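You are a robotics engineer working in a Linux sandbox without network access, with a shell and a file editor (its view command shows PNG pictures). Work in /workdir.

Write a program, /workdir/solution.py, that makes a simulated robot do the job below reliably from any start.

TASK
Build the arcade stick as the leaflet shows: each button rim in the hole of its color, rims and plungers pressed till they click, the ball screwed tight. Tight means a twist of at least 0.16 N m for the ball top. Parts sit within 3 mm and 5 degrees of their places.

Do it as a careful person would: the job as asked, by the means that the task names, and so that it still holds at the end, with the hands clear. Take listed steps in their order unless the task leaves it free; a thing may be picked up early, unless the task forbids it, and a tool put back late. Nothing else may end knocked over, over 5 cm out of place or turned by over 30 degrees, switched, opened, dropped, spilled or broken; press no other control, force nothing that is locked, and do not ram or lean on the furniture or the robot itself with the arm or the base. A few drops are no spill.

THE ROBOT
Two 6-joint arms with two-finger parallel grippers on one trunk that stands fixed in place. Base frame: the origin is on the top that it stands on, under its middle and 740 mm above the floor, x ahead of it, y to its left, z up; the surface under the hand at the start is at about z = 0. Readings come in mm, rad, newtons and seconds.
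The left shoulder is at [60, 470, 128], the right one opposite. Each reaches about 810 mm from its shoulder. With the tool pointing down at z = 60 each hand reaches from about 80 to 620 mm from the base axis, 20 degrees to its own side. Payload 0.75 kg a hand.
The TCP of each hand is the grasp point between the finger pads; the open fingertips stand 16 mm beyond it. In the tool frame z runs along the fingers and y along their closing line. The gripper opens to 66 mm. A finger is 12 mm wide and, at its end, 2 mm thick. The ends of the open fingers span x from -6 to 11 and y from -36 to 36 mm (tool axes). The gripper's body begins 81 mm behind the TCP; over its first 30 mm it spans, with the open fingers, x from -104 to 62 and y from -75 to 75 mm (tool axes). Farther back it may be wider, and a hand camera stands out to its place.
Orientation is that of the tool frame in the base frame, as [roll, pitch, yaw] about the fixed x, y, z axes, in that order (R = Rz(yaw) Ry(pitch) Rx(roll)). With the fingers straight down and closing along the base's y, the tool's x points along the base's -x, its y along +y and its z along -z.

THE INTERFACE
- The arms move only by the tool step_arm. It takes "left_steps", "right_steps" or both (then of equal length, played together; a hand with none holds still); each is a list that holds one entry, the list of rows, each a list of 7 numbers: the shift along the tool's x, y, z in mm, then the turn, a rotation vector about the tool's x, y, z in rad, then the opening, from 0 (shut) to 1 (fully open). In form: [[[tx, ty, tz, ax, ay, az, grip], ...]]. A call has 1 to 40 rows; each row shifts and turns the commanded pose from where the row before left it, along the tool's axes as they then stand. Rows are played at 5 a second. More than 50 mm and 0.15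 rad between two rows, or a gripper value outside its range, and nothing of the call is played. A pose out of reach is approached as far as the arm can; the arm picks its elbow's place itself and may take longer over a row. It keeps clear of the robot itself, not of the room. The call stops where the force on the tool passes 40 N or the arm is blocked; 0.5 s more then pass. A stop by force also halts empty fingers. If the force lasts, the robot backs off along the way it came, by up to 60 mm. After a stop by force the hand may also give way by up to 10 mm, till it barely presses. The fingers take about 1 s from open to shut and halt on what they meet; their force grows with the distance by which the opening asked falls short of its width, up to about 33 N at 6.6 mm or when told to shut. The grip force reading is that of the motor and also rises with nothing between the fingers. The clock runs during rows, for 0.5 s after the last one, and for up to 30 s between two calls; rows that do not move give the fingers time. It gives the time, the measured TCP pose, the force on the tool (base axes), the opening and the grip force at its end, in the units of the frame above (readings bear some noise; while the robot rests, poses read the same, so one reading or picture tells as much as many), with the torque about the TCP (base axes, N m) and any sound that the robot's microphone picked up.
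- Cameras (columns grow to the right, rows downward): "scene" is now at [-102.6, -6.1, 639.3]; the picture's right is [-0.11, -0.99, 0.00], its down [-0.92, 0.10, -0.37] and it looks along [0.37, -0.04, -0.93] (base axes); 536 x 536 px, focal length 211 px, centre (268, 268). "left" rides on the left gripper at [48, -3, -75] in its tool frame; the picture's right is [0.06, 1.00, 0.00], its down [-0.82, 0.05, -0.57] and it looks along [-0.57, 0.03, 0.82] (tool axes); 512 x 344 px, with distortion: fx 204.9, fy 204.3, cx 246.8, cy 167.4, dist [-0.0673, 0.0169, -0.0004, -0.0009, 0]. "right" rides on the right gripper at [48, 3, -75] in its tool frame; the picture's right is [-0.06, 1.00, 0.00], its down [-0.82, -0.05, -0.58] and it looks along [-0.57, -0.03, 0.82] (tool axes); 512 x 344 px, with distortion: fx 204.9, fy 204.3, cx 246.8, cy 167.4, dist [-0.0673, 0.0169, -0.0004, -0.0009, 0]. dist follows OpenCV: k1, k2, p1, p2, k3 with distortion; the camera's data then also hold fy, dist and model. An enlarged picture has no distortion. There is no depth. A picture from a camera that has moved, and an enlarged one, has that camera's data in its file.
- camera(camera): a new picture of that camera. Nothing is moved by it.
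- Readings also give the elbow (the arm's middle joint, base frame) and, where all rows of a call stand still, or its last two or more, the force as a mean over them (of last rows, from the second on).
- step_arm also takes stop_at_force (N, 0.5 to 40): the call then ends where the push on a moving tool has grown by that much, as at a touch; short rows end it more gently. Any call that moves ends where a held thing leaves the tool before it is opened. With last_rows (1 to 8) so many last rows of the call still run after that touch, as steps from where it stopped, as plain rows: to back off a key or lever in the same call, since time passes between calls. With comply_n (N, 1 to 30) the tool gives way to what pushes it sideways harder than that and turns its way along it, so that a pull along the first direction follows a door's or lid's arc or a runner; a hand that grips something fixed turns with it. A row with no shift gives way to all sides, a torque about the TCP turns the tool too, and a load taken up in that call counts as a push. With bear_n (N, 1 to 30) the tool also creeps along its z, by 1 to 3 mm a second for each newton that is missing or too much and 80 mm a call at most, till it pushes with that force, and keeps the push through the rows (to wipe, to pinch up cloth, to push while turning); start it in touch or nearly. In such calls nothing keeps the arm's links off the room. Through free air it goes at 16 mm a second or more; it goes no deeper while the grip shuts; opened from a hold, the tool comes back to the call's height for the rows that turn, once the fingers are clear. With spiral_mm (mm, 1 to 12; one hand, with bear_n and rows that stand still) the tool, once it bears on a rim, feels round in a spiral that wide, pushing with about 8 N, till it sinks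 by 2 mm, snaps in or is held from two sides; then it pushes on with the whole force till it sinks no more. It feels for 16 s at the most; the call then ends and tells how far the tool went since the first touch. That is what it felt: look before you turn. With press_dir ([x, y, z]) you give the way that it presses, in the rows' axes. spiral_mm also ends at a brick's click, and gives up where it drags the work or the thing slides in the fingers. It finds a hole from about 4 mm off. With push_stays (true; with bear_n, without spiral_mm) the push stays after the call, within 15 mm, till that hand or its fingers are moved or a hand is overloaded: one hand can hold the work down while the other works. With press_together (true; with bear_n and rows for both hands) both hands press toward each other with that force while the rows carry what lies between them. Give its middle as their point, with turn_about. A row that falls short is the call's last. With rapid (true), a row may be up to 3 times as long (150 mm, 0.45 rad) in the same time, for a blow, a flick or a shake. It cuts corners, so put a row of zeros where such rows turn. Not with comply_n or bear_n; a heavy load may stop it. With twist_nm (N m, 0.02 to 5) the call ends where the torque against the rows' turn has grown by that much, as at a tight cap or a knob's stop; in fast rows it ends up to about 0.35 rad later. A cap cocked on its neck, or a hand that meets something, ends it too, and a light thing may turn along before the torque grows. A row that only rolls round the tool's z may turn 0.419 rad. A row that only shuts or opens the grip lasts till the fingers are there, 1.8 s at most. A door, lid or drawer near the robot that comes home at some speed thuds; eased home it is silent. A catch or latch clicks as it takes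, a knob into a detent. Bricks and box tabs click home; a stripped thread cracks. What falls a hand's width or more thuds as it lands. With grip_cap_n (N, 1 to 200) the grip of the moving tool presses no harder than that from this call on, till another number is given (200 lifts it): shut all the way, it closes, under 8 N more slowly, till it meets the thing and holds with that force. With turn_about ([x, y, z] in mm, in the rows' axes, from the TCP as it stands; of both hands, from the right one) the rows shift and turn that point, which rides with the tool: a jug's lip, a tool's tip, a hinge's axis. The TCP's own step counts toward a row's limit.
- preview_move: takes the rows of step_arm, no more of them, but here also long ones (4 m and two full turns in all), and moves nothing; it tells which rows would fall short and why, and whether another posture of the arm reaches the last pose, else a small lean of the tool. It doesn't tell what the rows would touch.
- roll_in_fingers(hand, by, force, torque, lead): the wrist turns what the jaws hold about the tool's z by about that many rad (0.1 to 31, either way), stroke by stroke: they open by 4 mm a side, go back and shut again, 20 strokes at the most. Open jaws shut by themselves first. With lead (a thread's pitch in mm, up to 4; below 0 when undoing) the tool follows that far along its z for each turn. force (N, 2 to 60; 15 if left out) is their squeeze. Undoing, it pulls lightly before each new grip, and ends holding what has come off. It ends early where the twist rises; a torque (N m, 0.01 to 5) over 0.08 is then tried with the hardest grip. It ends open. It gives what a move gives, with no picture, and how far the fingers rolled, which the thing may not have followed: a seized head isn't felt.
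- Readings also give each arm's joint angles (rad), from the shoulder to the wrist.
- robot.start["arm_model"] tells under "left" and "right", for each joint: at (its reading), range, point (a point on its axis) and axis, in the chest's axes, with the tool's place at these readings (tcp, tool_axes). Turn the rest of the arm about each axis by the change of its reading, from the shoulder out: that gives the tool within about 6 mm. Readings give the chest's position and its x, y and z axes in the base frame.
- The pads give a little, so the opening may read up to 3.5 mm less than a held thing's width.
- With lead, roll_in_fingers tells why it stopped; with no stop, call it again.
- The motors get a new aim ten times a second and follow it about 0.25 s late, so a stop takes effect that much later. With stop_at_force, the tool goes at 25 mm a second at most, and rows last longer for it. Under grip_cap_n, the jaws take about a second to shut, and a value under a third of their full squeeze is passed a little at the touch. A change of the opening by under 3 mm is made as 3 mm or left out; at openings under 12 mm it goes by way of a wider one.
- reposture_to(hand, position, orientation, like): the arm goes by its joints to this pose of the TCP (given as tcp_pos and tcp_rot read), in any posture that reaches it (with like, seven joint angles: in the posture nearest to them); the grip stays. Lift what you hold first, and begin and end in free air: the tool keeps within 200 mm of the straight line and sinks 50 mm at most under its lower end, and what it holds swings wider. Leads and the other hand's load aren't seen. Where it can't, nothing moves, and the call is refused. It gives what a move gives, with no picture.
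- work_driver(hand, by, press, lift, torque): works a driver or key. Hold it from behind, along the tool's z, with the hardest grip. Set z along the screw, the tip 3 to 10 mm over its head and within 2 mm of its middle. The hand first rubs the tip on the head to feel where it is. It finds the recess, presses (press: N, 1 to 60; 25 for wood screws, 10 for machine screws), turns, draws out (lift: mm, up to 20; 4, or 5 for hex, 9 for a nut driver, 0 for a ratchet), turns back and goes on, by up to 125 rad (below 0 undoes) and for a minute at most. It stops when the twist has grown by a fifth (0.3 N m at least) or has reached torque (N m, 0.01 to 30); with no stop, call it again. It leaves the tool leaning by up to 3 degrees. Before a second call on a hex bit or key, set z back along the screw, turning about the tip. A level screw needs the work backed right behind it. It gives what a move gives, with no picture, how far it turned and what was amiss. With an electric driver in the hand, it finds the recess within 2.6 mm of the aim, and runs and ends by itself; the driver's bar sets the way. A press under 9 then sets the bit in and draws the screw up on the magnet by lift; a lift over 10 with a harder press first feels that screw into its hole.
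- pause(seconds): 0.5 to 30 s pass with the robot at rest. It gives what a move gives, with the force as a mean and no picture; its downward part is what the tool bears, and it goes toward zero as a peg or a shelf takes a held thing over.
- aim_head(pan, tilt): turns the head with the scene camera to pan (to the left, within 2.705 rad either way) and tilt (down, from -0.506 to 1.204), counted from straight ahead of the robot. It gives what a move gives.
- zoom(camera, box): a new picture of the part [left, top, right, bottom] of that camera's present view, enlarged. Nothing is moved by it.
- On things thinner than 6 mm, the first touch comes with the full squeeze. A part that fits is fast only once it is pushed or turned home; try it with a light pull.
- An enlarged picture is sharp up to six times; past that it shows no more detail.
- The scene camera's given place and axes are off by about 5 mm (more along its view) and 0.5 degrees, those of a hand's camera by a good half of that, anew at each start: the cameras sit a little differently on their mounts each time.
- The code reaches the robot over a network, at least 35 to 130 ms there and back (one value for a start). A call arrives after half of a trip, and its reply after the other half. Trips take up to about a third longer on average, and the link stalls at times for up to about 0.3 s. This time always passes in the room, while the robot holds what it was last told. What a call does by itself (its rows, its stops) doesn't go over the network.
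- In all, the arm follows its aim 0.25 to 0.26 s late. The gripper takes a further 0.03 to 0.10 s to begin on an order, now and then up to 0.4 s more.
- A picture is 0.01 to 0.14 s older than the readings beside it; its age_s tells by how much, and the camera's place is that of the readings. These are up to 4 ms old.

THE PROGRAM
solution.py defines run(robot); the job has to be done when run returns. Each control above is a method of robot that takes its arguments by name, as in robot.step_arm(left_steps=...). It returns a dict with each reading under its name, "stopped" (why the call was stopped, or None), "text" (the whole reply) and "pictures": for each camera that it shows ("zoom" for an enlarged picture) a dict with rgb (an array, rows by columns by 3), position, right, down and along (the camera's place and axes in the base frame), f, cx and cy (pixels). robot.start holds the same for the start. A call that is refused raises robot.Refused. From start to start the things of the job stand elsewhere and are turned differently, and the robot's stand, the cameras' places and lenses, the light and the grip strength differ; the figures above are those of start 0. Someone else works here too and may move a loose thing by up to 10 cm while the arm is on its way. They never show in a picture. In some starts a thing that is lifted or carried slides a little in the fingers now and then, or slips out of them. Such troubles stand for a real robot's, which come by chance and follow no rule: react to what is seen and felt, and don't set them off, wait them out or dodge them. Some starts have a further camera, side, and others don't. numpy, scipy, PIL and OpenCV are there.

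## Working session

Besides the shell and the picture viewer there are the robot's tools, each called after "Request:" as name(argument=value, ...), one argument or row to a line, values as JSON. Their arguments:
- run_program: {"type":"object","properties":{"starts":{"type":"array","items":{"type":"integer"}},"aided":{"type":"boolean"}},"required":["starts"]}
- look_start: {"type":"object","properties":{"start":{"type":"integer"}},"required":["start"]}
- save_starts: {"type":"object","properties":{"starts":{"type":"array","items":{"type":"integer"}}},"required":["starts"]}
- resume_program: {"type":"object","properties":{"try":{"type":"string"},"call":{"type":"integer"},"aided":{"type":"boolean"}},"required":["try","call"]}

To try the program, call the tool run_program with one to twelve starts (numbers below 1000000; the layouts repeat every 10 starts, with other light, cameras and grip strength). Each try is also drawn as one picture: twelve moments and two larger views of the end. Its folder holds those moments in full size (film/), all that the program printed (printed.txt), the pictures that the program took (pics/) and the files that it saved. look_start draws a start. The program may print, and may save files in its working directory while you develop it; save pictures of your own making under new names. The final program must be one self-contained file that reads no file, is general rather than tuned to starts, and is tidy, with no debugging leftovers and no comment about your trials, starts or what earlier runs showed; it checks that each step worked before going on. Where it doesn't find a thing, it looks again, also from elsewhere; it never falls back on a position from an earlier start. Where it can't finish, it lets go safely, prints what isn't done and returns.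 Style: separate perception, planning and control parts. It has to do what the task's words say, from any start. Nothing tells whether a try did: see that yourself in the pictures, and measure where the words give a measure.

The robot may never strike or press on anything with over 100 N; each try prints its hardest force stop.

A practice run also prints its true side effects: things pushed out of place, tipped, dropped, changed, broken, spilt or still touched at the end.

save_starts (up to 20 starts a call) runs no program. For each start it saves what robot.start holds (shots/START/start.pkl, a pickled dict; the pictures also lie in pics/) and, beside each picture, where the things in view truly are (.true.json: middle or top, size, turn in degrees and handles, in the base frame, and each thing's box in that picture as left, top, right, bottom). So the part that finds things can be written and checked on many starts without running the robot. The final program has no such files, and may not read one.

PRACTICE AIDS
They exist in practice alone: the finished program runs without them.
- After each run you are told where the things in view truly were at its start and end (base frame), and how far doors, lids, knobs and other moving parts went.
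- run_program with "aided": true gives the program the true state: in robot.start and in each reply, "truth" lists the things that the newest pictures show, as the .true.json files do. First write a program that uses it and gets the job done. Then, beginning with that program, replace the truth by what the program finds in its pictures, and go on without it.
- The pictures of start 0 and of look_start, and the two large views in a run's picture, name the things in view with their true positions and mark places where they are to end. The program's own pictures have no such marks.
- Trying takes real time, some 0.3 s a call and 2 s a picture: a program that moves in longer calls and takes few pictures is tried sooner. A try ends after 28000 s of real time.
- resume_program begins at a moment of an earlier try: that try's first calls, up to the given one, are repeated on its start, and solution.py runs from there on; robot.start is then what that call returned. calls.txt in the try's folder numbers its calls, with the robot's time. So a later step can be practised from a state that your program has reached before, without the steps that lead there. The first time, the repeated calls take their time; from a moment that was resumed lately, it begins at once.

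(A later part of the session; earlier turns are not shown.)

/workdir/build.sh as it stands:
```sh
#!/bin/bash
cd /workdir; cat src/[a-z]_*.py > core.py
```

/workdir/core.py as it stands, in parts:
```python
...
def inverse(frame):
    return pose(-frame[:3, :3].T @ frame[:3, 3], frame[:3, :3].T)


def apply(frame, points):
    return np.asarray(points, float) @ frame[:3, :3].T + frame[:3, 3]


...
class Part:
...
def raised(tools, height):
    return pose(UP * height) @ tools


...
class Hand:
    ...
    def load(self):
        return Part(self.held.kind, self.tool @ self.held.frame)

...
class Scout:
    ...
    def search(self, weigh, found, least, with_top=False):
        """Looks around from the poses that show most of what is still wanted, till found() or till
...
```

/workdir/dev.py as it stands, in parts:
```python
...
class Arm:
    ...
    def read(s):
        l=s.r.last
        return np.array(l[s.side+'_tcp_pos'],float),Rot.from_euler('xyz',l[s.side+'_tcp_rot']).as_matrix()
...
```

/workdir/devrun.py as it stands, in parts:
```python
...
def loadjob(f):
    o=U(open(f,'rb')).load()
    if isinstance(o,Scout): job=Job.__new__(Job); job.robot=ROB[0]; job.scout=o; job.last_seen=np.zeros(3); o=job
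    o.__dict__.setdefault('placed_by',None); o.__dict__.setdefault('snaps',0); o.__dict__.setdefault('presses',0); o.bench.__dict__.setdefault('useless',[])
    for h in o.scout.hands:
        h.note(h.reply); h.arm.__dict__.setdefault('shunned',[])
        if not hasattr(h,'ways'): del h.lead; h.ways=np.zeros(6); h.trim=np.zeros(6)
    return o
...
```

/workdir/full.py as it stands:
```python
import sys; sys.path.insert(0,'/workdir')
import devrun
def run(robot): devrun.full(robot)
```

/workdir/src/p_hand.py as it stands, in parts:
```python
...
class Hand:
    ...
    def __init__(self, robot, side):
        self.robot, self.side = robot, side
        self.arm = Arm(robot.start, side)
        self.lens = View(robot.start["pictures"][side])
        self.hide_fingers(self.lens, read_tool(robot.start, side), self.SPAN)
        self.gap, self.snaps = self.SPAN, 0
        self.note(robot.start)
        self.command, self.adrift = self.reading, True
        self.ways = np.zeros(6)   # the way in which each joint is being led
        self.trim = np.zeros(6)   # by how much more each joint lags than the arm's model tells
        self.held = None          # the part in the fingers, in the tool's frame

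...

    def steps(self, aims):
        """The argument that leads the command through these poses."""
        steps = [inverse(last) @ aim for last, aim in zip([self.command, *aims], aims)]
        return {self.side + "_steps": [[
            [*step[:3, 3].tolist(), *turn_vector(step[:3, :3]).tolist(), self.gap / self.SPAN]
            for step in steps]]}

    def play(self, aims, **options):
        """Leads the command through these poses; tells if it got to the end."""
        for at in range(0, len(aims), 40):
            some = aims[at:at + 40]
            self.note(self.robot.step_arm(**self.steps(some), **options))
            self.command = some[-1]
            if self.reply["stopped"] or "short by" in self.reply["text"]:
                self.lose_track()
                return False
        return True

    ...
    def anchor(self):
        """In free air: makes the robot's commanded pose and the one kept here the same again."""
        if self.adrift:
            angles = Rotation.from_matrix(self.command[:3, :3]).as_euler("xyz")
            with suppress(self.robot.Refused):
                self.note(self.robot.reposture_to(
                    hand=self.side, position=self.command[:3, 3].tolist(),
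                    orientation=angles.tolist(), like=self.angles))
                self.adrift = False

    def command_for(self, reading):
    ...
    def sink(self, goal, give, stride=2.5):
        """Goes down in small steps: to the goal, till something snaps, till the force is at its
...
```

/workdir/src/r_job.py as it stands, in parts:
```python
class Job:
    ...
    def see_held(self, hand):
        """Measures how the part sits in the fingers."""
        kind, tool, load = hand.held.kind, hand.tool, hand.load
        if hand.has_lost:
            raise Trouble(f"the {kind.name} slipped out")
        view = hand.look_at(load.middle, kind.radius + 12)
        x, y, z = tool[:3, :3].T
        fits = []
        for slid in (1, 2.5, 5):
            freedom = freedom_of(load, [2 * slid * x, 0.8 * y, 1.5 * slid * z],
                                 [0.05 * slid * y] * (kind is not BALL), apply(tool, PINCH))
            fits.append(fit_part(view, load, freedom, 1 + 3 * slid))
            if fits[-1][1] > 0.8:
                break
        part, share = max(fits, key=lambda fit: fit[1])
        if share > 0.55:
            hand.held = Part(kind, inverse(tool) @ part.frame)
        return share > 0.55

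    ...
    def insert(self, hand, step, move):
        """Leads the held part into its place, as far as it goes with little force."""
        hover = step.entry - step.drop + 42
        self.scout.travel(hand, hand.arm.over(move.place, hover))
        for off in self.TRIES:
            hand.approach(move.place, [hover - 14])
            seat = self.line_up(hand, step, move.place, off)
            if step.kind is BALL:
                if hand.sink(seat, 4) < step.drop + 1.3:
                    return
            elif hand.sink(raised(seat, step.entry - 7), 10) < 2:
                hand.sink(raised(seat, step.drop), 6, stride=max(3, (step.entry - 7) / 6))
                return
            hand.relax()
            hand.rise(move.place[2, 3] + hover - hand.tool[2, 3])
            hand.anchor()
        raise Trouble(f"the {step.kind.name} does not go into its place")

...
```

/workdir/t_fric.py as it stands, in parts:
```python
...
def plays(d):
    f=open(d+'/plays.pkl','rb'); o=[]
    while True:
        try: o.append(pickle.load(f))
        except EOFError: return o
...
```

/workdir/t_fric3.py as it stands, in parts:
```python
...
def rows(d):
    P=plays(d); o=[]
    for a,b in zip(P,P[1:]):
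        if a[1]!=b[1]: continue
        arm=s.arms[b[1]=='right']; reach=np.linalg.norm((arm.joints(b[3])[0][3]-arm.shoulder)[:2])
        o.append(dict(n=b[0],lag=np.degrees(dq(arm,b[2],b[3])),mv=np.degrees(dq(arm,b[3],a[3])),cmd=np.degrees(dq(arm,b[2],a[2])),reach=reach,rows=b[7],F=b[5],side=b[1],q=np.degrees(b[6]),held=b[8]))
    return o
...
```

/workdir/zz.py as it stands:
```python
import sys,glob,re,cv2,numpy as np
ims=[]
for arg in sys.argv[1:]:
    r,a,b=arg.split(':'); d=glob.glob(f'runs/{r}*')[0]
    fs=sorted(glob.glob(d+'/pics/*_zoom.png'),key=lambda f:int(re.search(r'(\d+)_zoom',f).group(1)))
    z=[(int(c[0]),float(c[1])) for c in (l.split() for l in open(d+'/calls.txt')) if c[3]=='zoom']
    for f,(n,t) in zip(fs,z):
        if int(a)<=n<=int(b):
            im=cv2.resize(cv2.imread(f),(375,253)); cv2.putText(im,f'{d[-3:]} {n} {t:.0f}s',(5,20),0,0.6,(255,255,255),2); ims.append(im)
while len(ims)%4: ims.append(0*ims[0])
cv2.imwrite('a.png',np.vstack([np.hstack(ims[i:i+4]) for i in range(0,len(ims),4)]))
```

Request:
resume_program(
  try="041_start137",
  call=1178,
)

```text
start 137: the program ran to its end; ended at 1386 s after 1 calls; force stops 0; side effects: wa sleeve is still touched; picture: runs/046_start137/film.png
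truly, at the start (base frame, mm): arcade stick case middle [280.0, 0.0, 47.0], turned -97.0 degrees; dust cover middle [432.0, -224.0, 15.0], turned -99.0 degrees; shaft sleeve middle [525.0, -288.0, 14.0], turned 21.0 degrees; red button rim middle [154.0, 226.0, 12.0], turned -145.0 degrees; yellow button rim middle [426.0, 266.0, 12.0], turned 106.0 degrees; green button rim middle [264.0, 286.0, 12.0], turned 37.0 degrees; blue button rim middle [366.0, 247.0, 12.0], turned -67.0 degrees; orange button rim middle [406.0, 408.0, 12.0], turned 101.0 degrees; purple button rim middle [554.0, 268.0, 12.0], turned 74.0 degrees; pink button rim middle [429.0, -18.0, 12.0], turned -63.0 degrees; teal button rim middle [456.0, 166.0, 12.0], turned -89.0 degrees; white plunger middle [87.0, -105.0, 11.0], turned 1.0 degrees; white plunger middle [157.0, -242.0, 11.0], turned -80.0 degrees; white plunger middle [130.0, -80.0, 11.0], turned 168.0 degrees; white plunger middle [307.0, -227.0, 11.0], turned -131.0 degrees; white plunger middle [275.0, -351.0, 11.0], turned -81.0 degrees
truly, at the end (base frame, mm): arcade stick case middle [325.0, 57.0, 47.0], turned -97.0 degrees; dust cover middle [317.0, 151.0, 54.0], turned -46.0 degrees; shaft sleeve middle [309.0, 141.0, 149.0], turned -22.0 degrees; red button rim middle [327.0, 69.0, 48.0], turned -100.0 degrees; green button rim middle [320.0, -27.0, 48.0], turned 126.0 degrees; blue button rim middle [277.0, 80.0, 48.0], turned -65.0 degrees; purple button rim middle [271.0, -16.0, 48.0], turned -18.0 degrees; white plunger middle [327.0, 69.0, 56.0], turned 30.0 degrees; white plunger middle [277.0, 80.0, 56.0], turned -173.0 degrees; white plunger middle [330.0, 20.0, 56.0], turned -167.0 degrees; white plunger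 middle [271.0, -16.0, 56.0], turned -147.0 degrees; ball top middle [159.0, -354.0, 16.0], turned -49.0 degrees; orange bottle hood middle [360.0, 600.0, 24.0], turned -90.0 degrees; teal bottle collar middle [255.0, 600.0, 10.0], turned -90.0 degrees; teal bottle hood middle [360.0, 700.0, 24.0], turned -90.0 degrees; orange bottle collar middle [255.0, 700.0, 10.0], turned -90.0 degrees
time: 1385.4
right_tcp_pos: [304.8, 127.9, 161.1]
right_tcp_rot: [-3.065, -0.63, 0.705]
right_ft_force: [-7.6, -24.0, -5.5]
right_ft_torque: [-0.27, -0.01, -0.13]
right_gripper_width: 13.0
right_grip_force: 32.9
right_joint angles: [1.258, 0.688, 0.0, 0.885, -0.295, 0.998, -2.527]
right_elbow: [133.1, -245.1, 321.9]
right joints allow a turn about the tool's z of: [5.585, -0.524]
STOPPED None
[301.4 129.5 158.9] [ 24.5  24.4 -45.6] [ 571.6  -19.    57.5 -147.1]
every row is in reach
```

View /workdir/runs/046_start137/film.png

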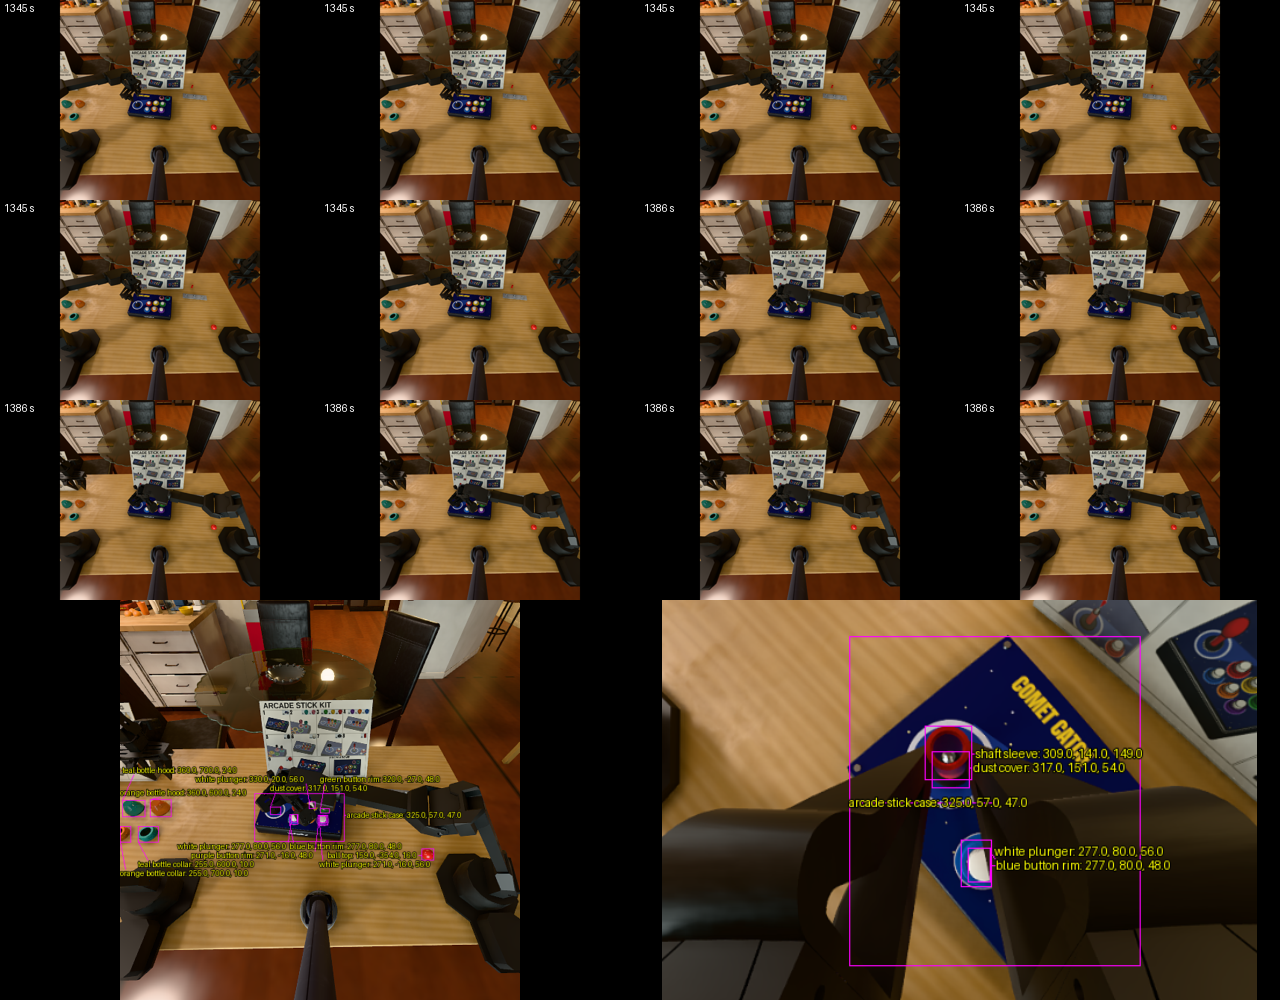

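```bash
cd /workdir && python3 - <<'E'
import pickle,numpy as np
np.set_printoptions(suppress=True,precision=2,linewidth=170)
f=open('runs/045_start137/plays.pkl','rb')
try:
    while 1:
        n,side,cmd,rd,ad,F,ang,k,held=pickle.load(f)
        if 1175<n<1186: print(n,side,cmd[:3,3],rd[:3,3],F,ang,k)
except EOFError: pass
s=pickle.load(open('shots/0/start.pkl','rb')); print(s['arm_model']['right'])
E
```

```text
1176 right [ 532.31 -301.94  107.99] [ 526.9 -302.4   82.1] [-2.2  0.2 -8.8] [0.09 0.5  0.   1.51 0.75 1.18 1.42] 7
1179 right [308.53 133.4  173.38] [309.9 130.5 163.5] [ -5.1 -16.8  -2.5] [ 1.25  0.71  0.    0.84 -0.28  1.02 -2.54] 79
1180 right [309.36 132.6  153.65] [310.3 131.6 149.5] [2.9 5.8 6.2] [ 1.25  0.71  0.    0.87 -0.29  0.98 -2.53] 3
1183 right [311.08 137.99 140.77] [311.1 136.1 133.9] [-2.7 -8.3  2.3] [ 1.25  0.74  0.    0.88 -0.3   0.96 -2.51] 2
1184 right [312.07 139.52 134.74] [311.4 137.9 127.7] [-2.5 -8.8  1.8] [ 1.25  0.75  0.    0.88 -0.3   0.94 -2.51] 1
{'at': [0.55083, 0.07016, 0.0, 1.47498, 0.00157, 1.6078, 0.54594], 'range': [[-3.05433, 3.05433], [-1.81514, 1.22173], [0.0, 0.0], [0.03491, 3.10669], [-3.05433, 3.05433], [-1.8326, 2.19911], [-3.05433, 3.05433]], 'point': [[60.0, -470.0, -48.0], [60.0, -470.0, 0.0], [60.0, -470.0, 0.0], [128.6, -427.9, 295.1], [298.9, -323.3, 300.3], [384.1, -270.9, 302.8], [383.0, -271.4, 198.1]], 'axis': [[0.0, 0.0, 1.0], [-0.5233, 0.8521, 0.0], [0.0, 0.0, 0.0], [-0.5233, 0.8521, 0.0], [0.8518, 0.5232, 0.0257], [-0.5234, 0.8521, 0.0016], [-0.0105, -0.0046, -0.9999]], 'slides': [False, False, False, False, False, False, False], 'tcp': [382.1, -271.9, 103.1], 'tool_axes': [[-0.9999, -0.004, 0.0098], [-0.0041, 1.0, -0.0046], [-0.0097, -0.0046, -0.9999]]}
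```

Request:
resume_program(
  try="041_start137",
  call=1176,
)

```text
start 137: the program ran to its end; ended at 1375 s after 1 calls; force stops 0; side effects: wa sleeve is still touched; picture: runs/047_start137/film.png
truly, at the start (base frame, mm): arcade stick case middle [280.0, 0.0, 47.0], turned -97.0 degrees; dust cover middle [432.0, -224.0, 15.0], turned -99.0 degrees; shaft sleeve middle [525.0, -288.0, 14.0], turned 21.0 degrees; red button rim middle [154.0, 226.0, 12.0], turned -145.0 degrees; yellow button rim middle [426.0, 266.0, 12.0], turned 106.0 degrees; green button rim middle [264.0, 286.0, 12.0], turned 37.0 degrees; blue button rim middle [366.0, 247.0, 12.0], turned -67.0 degrees; orange button rim middle [406.0, 408.0, 12.0], turned 101.0 degrees; purple button rim middle [554.0, 268.0, 12.0], turned 74.0 degrees; pink button rim middle [429.0, -18.0, 12.0], turned -63.0 degrees; teal button rim middle [456.0, 166.0, 12.0], turned -89.0 degrees; white plunger middle [87.0, -105.0, 11.0], turned 1.0 degrees; white plunger middle [157.0, -242.0, 11.0], turned -80.0 degrees; white plunger middle [130.0, -80.0, 11.0], turned 168.0 degrees; white plunger middle [307.0, -227.0, 11.0], turned -131.0 degrees; white plunger middle [275.0, -351.0, 11.0], turned -81.0 degrees
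truly, at the end (base frame, mm): arcade stick case middle [325.0, 57.0, 47.0], turned -97.0 degrees; dust cover middle [317.0, 151.0, 54.0], turned -46.0 degrees; shaft sleeve middle [324.0, -305.0, 108.0], turned -173.0 degrees; red button rim middle [327.0, 69.0, 48.0], turned -100.0 degrees; yellow button rim middle [330.0, 20.0, 48.0], turned -179.0 degrees; green button rim middle [320.0, -27.0, 48.0], turned 126.0 degrees; blue button rim middle [277.0, 80.0, 48.0], turned -65.0 degrees; orange button rim middle [281.0, 31.0, 48.0], turned 43.0 degrees; purple button rim middle [271.0, -16.0, 48.0], turned -18.0 degrees; pink button rim middle [375.0, -22.0, 48.0], turned -92.0 degrees; teal button rim middle [369.0, -65.0, 48.0], turned -121.0 degrees; white plunger middle [327.0, 69.0, 56.0], turned 30.0 degrees; white plunger middle [277.0, 80.0, 56.0], turned -173.0 degrees; white plunger middle [330.0, 20.0, 56.0], turned -167.0 degrees; white plunger middle [320.0, -27.0, 56.0], turned 134.0 degrees; white plunger middle [271.0, -16.0, 56.0], turned -147.0 degrees
time: 1375.0
right_tcp_pos: [324.2, -295.9, 117.7]
right_tcp_rot: [3.126, -0.63, -1.897]
right_ft_force: [-10.3, -9.5, -1.3]
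right_ft_torque: [-0.12, 0.22, -0.15]
right_gripper_width: 13.0
right_grip_force: 32.9
right_joint angles: [0.75, 0.286, 0.0, 1.695, -0.272, 1.731, -0.454]
right_elbow: [164.1, -373.1, 398.9]
right joints allow a turn about the tool's z of: [3.491, -2.443]
STOPPED None
[ 323.5 -296.9  118.4] [ -9.9 -33.3 -45.6] [446.2 -17.8  99.4 -28.3]
every row is in reach
```

Request:
resume_program(
  try="041_start137",
  call=1177,
)

```text
start 137: the program ran to its end; ended at 1384 s after 1 calls; force stops 0; side effects: wa sleeve is still touched; picture: runs/048_start137/film.png
truly, at the start (base frame, mm): arcade stick case middle [280.0, 0.0, 47.0], turned -97.0 degrees; dust cover middle [432.0, -224.0, 15.0], turned -99.0 degrees; shaft sleeve middle [525.0, -288.0, 14.0], turned 21.0 degrees; red button rim middle [154.0, 226.0, 12.0], turned -145.0 degrees; yellow button rim middle [426.0, 266.0, 12.0], turned 106.0 degrees; green button rim middle [264.0, 286.0, 12.0], turned 37.0 degrees; blue button rim middle [366.0, 247.0, 12.0], turned -67.0 degrees; orange button rim middle [406.0, 408.0, 12.0], turned 101.0 degrees; purple button rim middle [554.0, 268.0, 12.0], turned 74.0 degrees; pink button rim middle [429.0, -18.0, 12.0], turned -63.0 degrees; teal button rim middle [456.0, 166.0, 12.0], turned -89.0 degrees; white plunger middle [87.0, -105.0, 11.0], turned 1.0 degrees; white plunger middle [157.0, -242.0, 11.0], turned -80.0 degrees; white plunger middle [130.0, -80.0, 11.0], turned 168.0 degrees; white plunger middle [307.0, -227.0, 11.0], turned -131.0 degrees; white plunger middle [275.0, -351.0, 11.0], turned -81.0 degrees
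truly, at the end (base frame, mm): arcade stick case middle [325.0, 57.0, 47.0], turned -97.0 degrees; dust cover middle [317.0, 151.0, 54.0], turned -46.0 degrees; shaft sleeve middle [348.0, 87.0, 144.0], turned -38.0 degrees; red button rim middle [327.0, 69.0, 48.0], turned -100.0 degrees; green button rim middle [320.0, -27.0, 48.0], turned 126.0 degrees; blue button rim middle [277.0, 80.0, 48.0], turned -65.0 degrees; orange button rim middle [281.0, 31.0, 48.0], turned 43.0 degrees; purple button rim middle [271.0, -16.0, 48.0], turned -18.0 degrees; white plunger middle [327.0, 69.0, 56.0], turned 30.0 degrees; white plunger middle [277.0, 80.0, 56.0], turned -173.0 degrees; white plunger middle [320.0, -27.0, 56.0], turned 134.0 degrees; white plunger middle [271.0, -16.0, 56.0], turned -147.0 degrees; white plunger middle [281.0, 31.0, 56.0], turned -116.0 degrees; ball top middle [159.0, -354.0, 16.0], turned -49.0 degrees; orange bottle hood middle [360.0, 600.0, 24.0], turned -90.0 degrees; teal bottle collar middle [255.0, 600.0, 10.0], turned -90.0 degrees
time: 1383.6
right_tcp_pos: [341.3, 75.9, 154.9]
right_tcp_rot: [-3.073, -0.614, 0.422]
right_ft_force: [-7.7, -20.8, -4.5]
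right_ft_torque: [-0.27, -0.02, -0.17]
right_gripper_width: 13.0
right_grip_force: 32.9
right_joint angles: [1.213, 0.607, 0.0, 1.038, -0.436, 1.031, -2.236]
right_elbow: [137.1, -264.1, 339.9]
right joints allow a turn about the tool's z of: [5.236, -0.698]
STOPPED None
[338.   77.8 154.1] [ 30.2  16.4 -45.9] [ 554.5  -27.    59.3 -130.5]
every row is in reach
```

Request:
resume_program(
  try="041_start137",
  call=1182,
)

```text
start 137: the program ran to its end; ended at 1388 s after 1 calls; force stops 0; side effects: wa sleeve is still touched; picture: runs/049_start137/film.png
truly, at the start (base frame, mm): arcade stick case middle [280.0, 0.0, 47.0], turned -97.0 degrees; dust cover middle [432.0, -224.0, 15.0], turned -99.0 degrees; shaft sleeve middle [525.0, -288.0, 14.0], turned 21.0 degrees; red button rim middle [154.0, 226.0, 12.0], turned -145.0 degrees; yellow button rim middle [426.0, 266.0, 12.0], turned 106.0 degrees; green button rim middle [264.0, 286.0, 12.0], turned 37.0 degrees; blue button rim middle [366.0, 247.0, 12.0], turned -67.0 degrees; orange button rim middle [406.0, 408.0, 12.0], turned 101.0 degrees; purple button rim middle [554.0, 268.0, 12.0], turned 74.0 degrees; pink button rim middle [429.0, -18.0, 12.0], turned -63.0 degrees; teal button rim middle [456.0, 166.0, 12.0], turned -89.0 degrees; white plunger middle [87.0, -105.0, 11.0], turned 1.0 degrees; white plunger middle [157.0, -242.0, 11.0], turned -80.0 degrees; white plunger middle [130.0, -80.0, 11.0], turned 168.0 degrees; white plunger middle [307.0, -227.0, 11.0], turned -131.0 degrees; white plunger middle [275.0, -351.0, 11.0], turned -81.0 degrees
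truly, at the end (base frame, mm): arcade stick case middle [325.0, 57.0, 47.0], turned -97.0 degrees; dust cover middle [317.0, 151.0, 54.0], turned -46.0 degrees; shaft sleeve middle [311.0, 146.0, 118.0], turned -22.0 degrees; blue button rim middle [277.0, 80.0, 48.0], turned -65.0 degrees; purple button rim middle [271.0, -16.0, 48.0], turned -18.0 degrees; white plunger middle [277.0, 80.0, 56.0], turned -173.0 degrees; white plunger middle [271.0, -16.0, 56.0], turned -147.0 degrees; ball top middle [159.0, -354.0, 16.0], turned -49.0 degrees; orange bottle hood middle [360.0, 600.0, 24.0], turned -90.0 degrees; teal bottle collar middle [255.0, 600.0, 10.0], turned -90.0 degrees; teal bottle hood middle [360.0, 700.0, 24.0], turned -90.0 degrees; orange bottle collar middle [255.0, 700.0, 10.0], turned -90.0 degrees; leaflet middle [604.0, 0.0, 133.0], turned -90.0 degrees
time: 1388.2
right_tcp_pos: [307.2, 133.4, 130.6]
right_tcp_rot: [-3.065, -0.62, 0.7]
right_ft_force: [-8.5, -23.5, -3.9]
right_ft_torque: [-0.3, 0.0, -0.13]
right_gripper_width: 13.0
right_grip_force: 32.9
right_joint angles: [1.255, 0.731, 0.0, 0.902, -0.3, 0.949, -2.506]
right_elbow: [136.1, -237.1, 311.9]
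right joints allow a turn about the tool's z of: [5.585, -0.524]
STOPPED None
[303.7 135.  128.3] [ 24.3  24.1 -46. ] [ 569.6  -19.4   54.5 -145.8]
every row is in reach
```

```bash
cd /workdir && cat > t_off.py <<'E'
import sys,re,glob,numpy as np
for d in [x for a in sys.argv[1:] for x in sorted(glob.glob(f'runs/{a}*'))]:
    o={'left':[],'right':[]}; cr=[]
    for l in open(d+'/out.txt'):
        m=re.search(r'\[(\d+)\] t=.* move (\w+) \[(.*?)\] off \[(.*?)\]',l)
        if m: o[m.group(2)].append(np.linalg.norm(np.array(m.group(4).split(),float)[:3]))
        m=re.search(r'\[(\d+)\] creep z=\S+ \[(.*?)\]',l)
        if m:
            e=np.array(m.group(2).split(),float)
            if np.linalg.norm(e[:2])>4 or e[2]<-5: cr.append((int(m.group(1)),e[:3].tolist()))
    print(d[5:],*[f"{s[0]}:"+' '.join(f'{np.median(c):.1f}' for c in np.array_split(v,5))+f' max {max(v):.1f}' for s,v in o.items()],len(cr),cr[:5])
E
python3 t_off.py 029 030 043
```

```text
029_start103 l:2.3 1.8 1.9 2.1 3.0 max 4.2 r:1.6 2.1 1.6 2.2 2.6 max 4.8 2 [(190, [0.2, 0.7, -5.7]), (370, [-0.3, 1.1, -5.8])]
029_start104 l:2.0 2.5 1.8 2.2 1.1 max 5.1 r:1.8 1.8 2.5 1.7 1.8 max 5.0 2 [(238, [-0.9, 1.8, -5.7]), (986, [0.1, -3.4, -5.1])]
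029_start105 l:2.1 3.4 5.2 4.6 4.7 max 7.1 r:1.4 1.7 2.0 3.1 4.5 max 6.1 1 [(260, [0.9, 1.5, -5.8])]
029_start106 l:1.8 1.3 1.7 2.9 1.6 max 4.6 r:1.7 1.8 2.7 2.5 3.1 max 6.9 8 [(678, [-0.3, -1.1, -5.3]), (694, [-4.2, 0.7, -1.0]), (889, [1.7, -1.6, -5.2]), (1045, [0.4, -1.5, -5.7]), (1131, [4.1, 1.4, 1.9])]
029_start107 l:1.3 2.2 2.1 2.2 2.0 max 4.5 r:1.6 2.5 3.7 4.0 4.5 max 6.4 1 [(324, [-0.1, -0.7, -6.1])]
029_start108 l:1.2 1.7 2.1 2.6 5.2 max 6.6 r:1.2 2.1 1.9 1.7 2.3 max 3.5 3 [(336, [-4.3, -1.4, 1.1]), (736, [-2.9, -3.1, -3.6]), (750, [-1.4, -0.4, -5.1])]
029_start109 l:1.6 1.4 2.5 3.1 2.5 max 5.1 r:2.2 2.4 1.6 2.9 4.3 max 5.0 0 []
029_start110 l:1.7 2.0 2.2 3.9 6.0 max 7.3 r:1.9 3.1 3.2 5.1 8.3 max 10.8 1 [(350, [-0.2, 1.2, -5.2])]
029_start111 l:1.8 2.0 1.7 2.5 1.5 max 6.3 r:2.3 2.2 2.4 4.6 3.8 max 8.4 3 [(671, [3.9, 1.7, -4.4]), (832, [-0.3, 2.2, -7.4]), (902, [-0.1, -4.1, -9.8])]
029_start112 l:1.7 3.1 3.0 2.9 5.1 max 7.2 r:1.3 1.9 3.6 4.7 6.3 max 8.1 0 []
030_start113 l:1.9 1.7 3.1 3.9 4.7 max 8.1 r:1.4 1.5 1.5 1.7 2.3 max 4.8 19 [(341, [-1.3, 2.9, -5.9]), (400, [-2.1, 3.6, -6.2]), (486, [-1.0, 3.7, -8.9]), (504, [-3.1, 3.0, -4.4]), (527, [-3.2, 3.1, -4.8])]
030_start114 l:1.8 2.2 2.6 1.8 2.2 max 5.7 r:2.0 1.9 2.6 2.5 3.6 max 5.3 11 [(186, [0.6, 0.9, -5.7]), (284, [-0.8, 1.6, -5.2]), (650, [-4.3, 1.5, 0.3]), (938, [1.6, 0.9, -5.5]), (1027, [-0.7, -0.3, -9.2])]
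030_start115 l:2.3 1.2 1.5 1.8 1.9 max 5.3 r:1.4 2.3 3.4 3.4 3.7 max 5.5 5 [(130, [-0.6, -1.5, -6.9]), (522, [-0.8, -2.1, -5.8]), (585, [0.8, -0.4, -5.5]), (605, [-1.5, -1.8, -5.6]), (987, [-1.1, -1.3, -7.7])]
030_start116 l:2.1 2.2 2.4 2.4 2.3 max 5.5 r:1.8 2.4 2.2 1.7 1.3 max 4.2 2 [(420, [-0.1, 0.6, -5.2]), (593, [-1.0, 2.2, -7.2])]
030_start117 l:1.9 1.9 4.1 3.6 3.2 max 7.2 r:1.5 2.2 2.3 2.9 2.7 max 4.4 1 [(260, [-0.8, 3.3, -7.5])]
030_start118 l:1.6 1.9 1.6 3.1 3.4 max 4.9 r:1.8 2.1 2.2 2.7 2.2 max 5.4 0 []
030_start119 l:2.5 1.6 2.6 3.9 3.3 max 6.9 r:2.3 2.8 1.8 3.4 4.4 max 6.7 8 [(394, [-2.0, -3.7, -1.7]), (466, [1.5, -4.0, -2.7]), (865, [-5.0, 0.7, -2.0]), (907, [-1.5, -0.6, -5.1]), (921, [-4.1, 1.8, -1.9])]
030_start120 l:2.0 1.4 1.7 1.9 1.8 max 3.4 r:1.4 2.1 2.0 1.9 1.8 max 3.2 0 []
030_start121 l:2.3 1.5 2.1 2.2 2.0 max 6.4 r:3.0 1.9 2.1 2.4 3.0 max 5.2 1 [(816, [-2.9, -3.0, -1.5])]
030_start122 l:1.3 1.3 1.5 3.3 2.8 max 4.2 r:1.5 1.3 1.6 1.7 2.6 max 3.4 0 []
043_start135 l:1.8 1.3 3.1 2.0 2.4 max 4.8 r:1.6 1.2 1.9 2.0 1.5 max 2.9 1 [(404, [-1.9, 3.7, -1.6])]
043_start137 l:1.1 0.9 1.6 1.4 2.0 max 4.6 r:1.7 1.5 1.7 0.8 1.6 max 2.8 0 []
043_start141 l:1.8 1.6 2.0 2.0 2.9 max 4.8 r:2.2 1.9 2.5 1.9 2.9 max 4.5 2 [(982, [-4.3, 0.4, -1.6]), (1105, [3.6, 2.8, -0.5])]
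```

```bash
cd /workdir && grep -E "move right" runs/029_start110/out.txt | cut -c1-130 | awk 'NR%2==0' | tail -45; grep -c reposture runs/029_start110/calls.txt; grep reposture runs/029_start110/calls.txt
```

```text
 [1075] t=2027/1773 move right [ 530.  -467.3  182.4] off [ 4.   4.2 -0.4 -0.3  0.1  0.2]
 [1081] t=2038/1780 move right [250.  -67.3 182.4] off [ 2.   2.1 -2.1 -0.4  0.   0.2]
 [1087] t=2051/1789 move right [250.  -12.7 182.4] off [ 1.7  4.1 -3.4 -0.2 -0.6  0.3]
 [1093] t=2063/1797 move right [ 351.8 -468.5  200. ] off [ 3.8  3.1 -1.4 -0.2 -0.1  0.5]
 [1110] t=2109/1829 move right [ 250.  -412.7  182.4] off [ 3.1  4.4 -1.  -0.4  0.1  0.5]
 [1118] t=2123/1840 move right [ 250.  -147.3  182.4] off [ 2.4  4.1 -2.8 -0.2 -0.2  0.2]
 [1124] t=2136/1847 move right [ 122.7 -160.   182.4] off [ 0.9  3.9 -4.3 -0.4 -0.4  0.3]
 [1130] t=2143/1852 move right [180.  -67.3 182.4] off [ 2.4  3.2 -4.7 -0.4 -0.2  0.6]
 [1136] t=2155/1861 move right [ 351.8 -468.5  200. ] off [ 3.8  3.6 -1.8 -0.2 -0.2  0.4]
 [1150] t=2181/1882 move right [ 119.  -249.   182.4] off [ 3.5  1.9 -3.1 -0.6 -0.2  0.6]
 [1161] t=2208/1904 move right [ 530.  -467.3  182.4] off [ 5.8  5.6 -0.6 -0.5 -0.2  0.4]
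 [1167] t=2220/1913 move right [250.  -67.3 182.4] off [ 1.6  3.5 -5.7 -0.6  0.   0. ]
 [1173] t=2233/1924 move right [250.  -12.7 182.4] off [ 1.4  5.3 -5.  -0.3 -0.2  0.4]
 [1179] t=2245/1933 move right [ 351.8 -468.5  200. ] off [ 4.9  5.1 -1.4 -0.4  0.1  0.2]
 [1196] t=2291/1968 move right [ 250.  -412.7  182.4] off [ 5.3  4.2 -2.4 -0.4 -0.   0.4]
 [1204] t=2305/1979 move right [ 250.  -147.3  182.4] off [ 3.3  3.5 -3.3 -0.4  0.   0.1]
 [1210] t=2318/1989 move right [ 122.7 -160.   182.4] off [ 2.7  2.2 -4.9 -0.5 -0.1  0.6]
 [1216] t=2325/1995 move right [180.  -67.3 182.4] off [ 3.6  3.4 -5.7 -0.4  0.1  0.3]
 [1222] t=2337/2004 move right [ 351.8 -468.5  200. ] off [ 4.3  5.2 -1.9 -0.3 -0.3  0.4]
 [1236] t=2363/2023 move right [ 119.  -249.   182.4] off [ 4.3  3.6 -4.5 -0.4 -0.1  0.5]
 [1247] t=2390/2042 move right [ 530.  -467.3  182.4] off [ 4.3  6.4 -2.3 -0.3 -0.   0.5]
 [1253] t=2401/2050 move right [250.  -67.3 182.4] off [ 3.6  6.  -5.2 -0.2 -0.1  0.2]
 [1259] t=2414/2060 move right [250.  -12.7 182.4] off [ 2.3  5.7 -6.1 -0.2 -0.5  0.6]
 [1265] t=2426/2069 move right [ 351.8 -468.5  200. ] off [ 5.3  5.9 -2.5 -0.5 -0.1  0.6]
 [1282] t=2472/2103 move right [ 250.  -412.7  182.4] off [ 5.1  3.7 -3.5 -0.5  0.1  0.6]
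 [1290] t=2486/2115 move right [ 250.  -147.3  182.4] off [ 3.4  5.5 -4.4 -0.5 -0.2  0.5]
 [1296] t=2499/2125 move right [ 122.7 -160.   182.4] off [ 4.6  1.9 -5.4 -0.5 -0.1  0.4]
 [1302] t=2506/2131 move right [180.  -67.3 182.4] off [ 3.5  4.5 -5.4 -0.5 -0.4  0.3]
 [1308] t=2518/2139 move right [ 351.8 -468.5  200. ] off [ 6.3  4.6 -2.  -0.2 -0.2  0.4]
 [1322] t=2544/2158 move right [ 119.  -249.   182.4] off [ 4.2  4.  -5.2 -0.4 -0.3  0.4]
 [1333] t=2571/2178 move right [ 530.  -467.3  182.4] off [ 5.8  7.1 -3.4 -0.3 -0.3  0.3]
 [1339] t=2581/2186 move right [250.  -67.3 182.4] off [ 2.6  5.  -6.8 -0.5 -0.1  0.2]
 [1345] t=2594/2195 move right [250.  -12.7 182.4] off [ 3.4  5.8 -6.8 -0.4 -0.3  0.5]
 [1351] t=2606/2205 move right [ 351.8 -468.5  200. ] off [ 6.7  5.2 -2.3 -0.4 -0.   0.4]
 [1368] t=2651/2237 move right [ 250.  -412.7  182.4] off [ 7.   5.2 -4.2 -0.4  0.2  0.6]
 [1376] t=2666/2247 move right [ 250.  -147.3  182.4] off [ 4.4  5.9 -5.4 -0.3  0.1  0.4]
 [1382] t=2678/2256 move right [ 122.7 -160.   182.4] off [ 5.5  2.8 -5.1 -0.6 -0.3  0.5]
 [1388] t=2685/2262 move right [180.  -67.3 182.4] off [ 1.8  3.9 -6.5 -0.6 -0.1  0.5]
 [1394] t=2697/2271 move right [ 351.8 -468.5  200. ] off [ 8.4  4.4 -3.  -0.4 -0.   0.5]
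 [1408] t=2723/2290 move right [ 119.  -249.   182.4] off [ 5.7  2.8 -5.3 -0.7 -0.1  0.3]
 [1419] t=2750/2308 move right [ 530.  -467.3  182.4] off [ 7.7  6.5 -4.  -0.3 -0.   0.3]
 [1425] t=2760/2316 move right [250.  -67.3 182.4] off [ 4.5  2.7 -7.4 -0.4 -0.2  0.5]
 [1431] t=2773/2326 move right [250.  -12.7 182.4] off [ 4.3  5.4 -7.5 -0.3 -0.2  0.6]
 [1437] t=2785/2334 move right [ 351.8 -468.5  200. ] off [ 6.9  5.  -2.9 -0.3 -0.1  0.8]
 [1454] t=2831/2363 move right [ 250.  -412.7  182.4] off [ 6.3  3.7 -3.8 -0.4 -0.   0.6]
2
2 1.1 s reposture_to
4 5.0 s reposture_to
```

```bash
cd /workdir && awk '/\[1020\]/{p=1} p{print} /dust cover on the shaft: done/{exit}' runs/043_start141/out.txt | grep -v creep | cut -c1-200 | head -60; cat runs/029*/out.txt runs/030*/out.txt runs/043*/out.txt | grep "see_held fit" | python3 -c "
import sys,re,collections,numpy as np
D=collections.defaultdict(list)
for l in sys.stdin:
    m=re.search(r'fit (.*?) (\d\.\d+) moved',l); D[m.group(1).split()[-1] if 'rim' in m.group(1) else m.group(1)].append(float(m.group(2)))
for k,v in D.items(): print(k,len(v),np.sort(v)[:8],np.percentile(v,[5,25,50]))"; python3 zz.py 043_start141:1025:1100
```

```text
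  [1020] step_arm:  heard: snap
   [1020] push [ 0.  -1.2 -1.7  0.1  0.5  0.1] F [-2.5 -4.4 10.8]
   [1022] rise 40 [260.5  83.  119. ]
SAVED white plunger in the blue rim at call 1022
white plunger in the blue rim: done
   [1023] gap 53.8 -> 53.3 [260.3  83.2 121.9]
== [1025] t=1110/1057 dust cover on the shaft from [ 377.7 -156.5   14.1] [0. 0. 1.] arm 1 final cost 5.2 pick z [0.0, 0.38, -0.92] place z [0.27, 0.27, -0.92]
 [1027] t=1114/1060 move right [ 373.2 -169.1   78.3] off [-2.2 -0.4 -3.8  0.1 -0.2 -0.4]
  [1029] identify black -> dust cover 0.98 [ 377.5 -156.6   14.7] [0. 0. 1.]
  [1029] recognize fit dust cover 1.0 moved [-0.2 -0.1  0.5  0.   0.   0. ] mid [ 377.5 -156.6   14.6]
   [1035] gap 0 -> 35.3 [ 376.4 -162.6   27.1]
   [1036] rise 52.0 [ 375.  -163.4   77.6]
  [1039] step_arm: stopped in row 13 (right hand): the held thing left the tool; the commanded pose is now the measured one heard: thud | stopped in row 13 (right hand): the held thing left the tool; 
dust cover on the shaft: the right hand did not get to its goal
SAVED trouble at call 1039
 [1045] t=1151/1095 move right [320.  -92.7 182.4] off [ 0.8  0.6  1.8  0.5 -0.4 -0.1]
  [1048] identify black -> dust cover 1.0 [369.4 -98.5   1.2] [0. 0. 1.]
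   [1049] gap 53.8 -> 54.0 [321.1 -92.5 185.3]
== [1051] t=1153/1101 dust cover on the shaft from [369.4 -98.5   1.8] [0. 0. 1.] arm 1 final cost 11.7 pick z [-0.1, 0.37, -0.92] place z [0.27, 0.27, -0.92]
 [1053] t=1156/1103 move right [ 367.4 -111.3   66. ] off [-1.9 -1.3 -2.5 -0.2  0.1 -0.3]
  [1055] identify black -> dust cover 1.0 [369.2 -98.8   2. ] [0. 0. 1.]
  [1055] recognize fit dust cover 1.0 moved [-0.2 -0.3  0.3  0.   0.   0. ] mid [369.2 -98.8   2. ]
   [1061] gap 0 -> 34.9 [ 371.5 -107.7   16.4]
   [1062] rise 52.0 [ 371.5 -107.5   66.7]
 [1065] t=1178/1130 move right [328.2  83.8 150. ] off [-0.8 -0.  -2.1  0.1  0.2 -0.2]
  [1067] see_held fit dust cover 0.98 moved [ 3.3  3.5  0.3  1.1 -1.1  0. ] mid [337.7  95.2 120.5]
   held [ 6.7 -0.1 20. ] [ 21.    0.  -53.3] w 34.9
  [1068] case 61 of 54 moved [ 1.1 -1.9  0.5  0.1 -0.4  1.3]
  [1071] see_held fit dust cover 0.95 moved [ 0.1 -0.3  0.1  0.1 -0.1  0. ] mid [336.9  97.8 107. ]
   held [ 6.6  0.1 19.8] [ 21.    0.  -53.3] w 34.9
  [1072] case 59 of 72 moved [-0.5  0.8 -0.2 -0.  -0.2 -0.5]
   [1077] sink rest -0.9
   [1082] sink rest 5.9
   [1084] gap 45.8 -> 46.1 [328.8  89.3  78.2]
   [1085] rise 52.0 [328.2  89.4 133. ]
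  [1086] case 80 of 78 moved [ 0.5  0.2  0.  -0.1 -0.  -0. ]
  [1086] see_placed fit dust cover 1.0 moved [-0.1 -0.1 -1.3  0.   0.   0. ] mid [338.5  98.5  54. ]
  [1086] PLACED dust cover on the shaft 0.2
SAVED dust cover on the shaft at call 1086
dust cover on the shaft: done
rim 347 [0.83 0.84 0.85 0.86 0.86 0.86 0.86 0.87] [0.9  0.94 0.96]
black plunger 129 [0.23 0.26 0.3  0.86 0.88 0.88 0.88 0.88] [0.88 0.94 0.96]
white plunger 204 [0.91 0.92 0.93 0.93 0.94 0.94 0.94 0.94] [0.94 0.97 0.98]
dust cover 30 [0.93 0.95 0.95 0.95 0.95 0.96 0.96 0.96] [0.95   0.9625 0.98  ]
sleeve 35 [0.75 0.78 0.8  0.81 0.92 0.93 0.94 0.95] [0.794 0.955 0.99 ]
ball 41 [0.88 0.92 0.93 0.94 0.94 0.94 0.94 0.94] [0.93 0.96 0.98]
```

View /workdir/a.png

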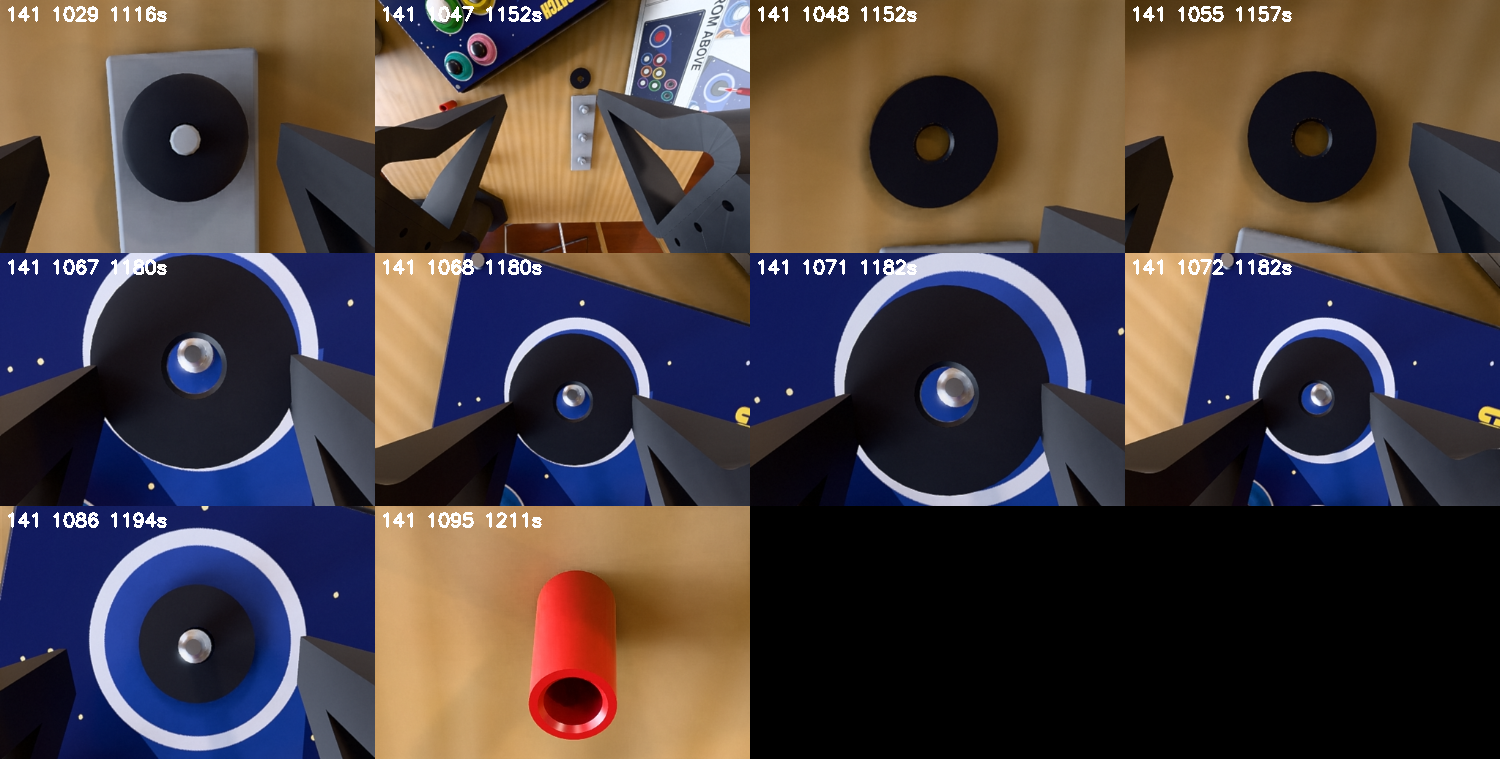

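```bash
cd /workdir && cat ed.py && cp -r src old/src_041 && python3 - <<'E'
import re
def sub(f,a,b):
    s=open(f).read(); assert s.count(a)==1,(f,a,s.count(a)); open(f,'w').write(s.replace(a,b))
H='src/p_hand.py'; J='src/r_job.py'
sub(H,"""        self.command, self.adrift = self.reading, True
        self.ways""","""        self.command, self.adrift = self.reading, True
        self.rows = 0             # how many have been played since the command was anchored
        self.ways""")
sub(H,"""            self.command = some[-1]
""","""            self.command, self.rows = some[-1], self.rows + len(some)
""")
sub(H,'''        """In free air: makes the robot's commanded pose and the one kept here the same again."""
        if self.adrift:''','''        """In free air: makes the robot's commanded pose and the one kept here the same again.

        They part at a stop, and also little by little over many rows."""
        if self.adrift or self.rows > 100:''')
sub(H,"""                self.adrift = False
""","""                self.adrift, self.rows = False, 0
""")
sub(J,"""        if share > 0.55:
            hand.held = Part(kind, inverse(tool) @ part.frame)
        return share > 0.55""","""        if share > 0.7:
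            hand.held = Part(kind, inverse(tool) @ part.frame)
        return share > 0.7""")
sub(J,"""            elif hand.sink(raised(seat, step.entry - 7), 10) < 2:
""","""            elif hand.sink(raised(seat, step.entry - 7), 10) < 2 and hand.is_over(seat, 5):
""")
sub(H,"""    def steps(self, aims):""",'''    def is_over(self, tool, slack):
        """Whether the held part is right over where that pose would bring it."""
        return np.linalg.norm((self.load.middle - apply(tool, self.held.middle))[:2]) < slack

    def steps(self, aims):''')
E
sed -i "s/h.note(h.reply); h.arm.__dict__.setdefault('shunned',\[\])/h.note(h.reply); h.arm.__dict__.setdefault('shunned',[]); h.__dict__.setdefault('rows',0)/" devrun.py; ./build.sh; cp full.py solution.py
```

```text
def sub(f,a,b,n=1):
    f='/workdir/src/'+f if '/' not in f else f
    s=open(f).read(); assert a in s,(f,a); assert n==0 or s.count(a)==1,(f,a,s.count(a)); open(f,'w').write(s.replace(a,b))
def between(f,a,b,new):
    f='/workdir/src/'+f if '/' not in f else f
    s=open(f).read(); i=s.index(a); j=len(s) if b is None else s.index(b,i+1); open(f,'w').write(s[:i]+new+s[j:])
```

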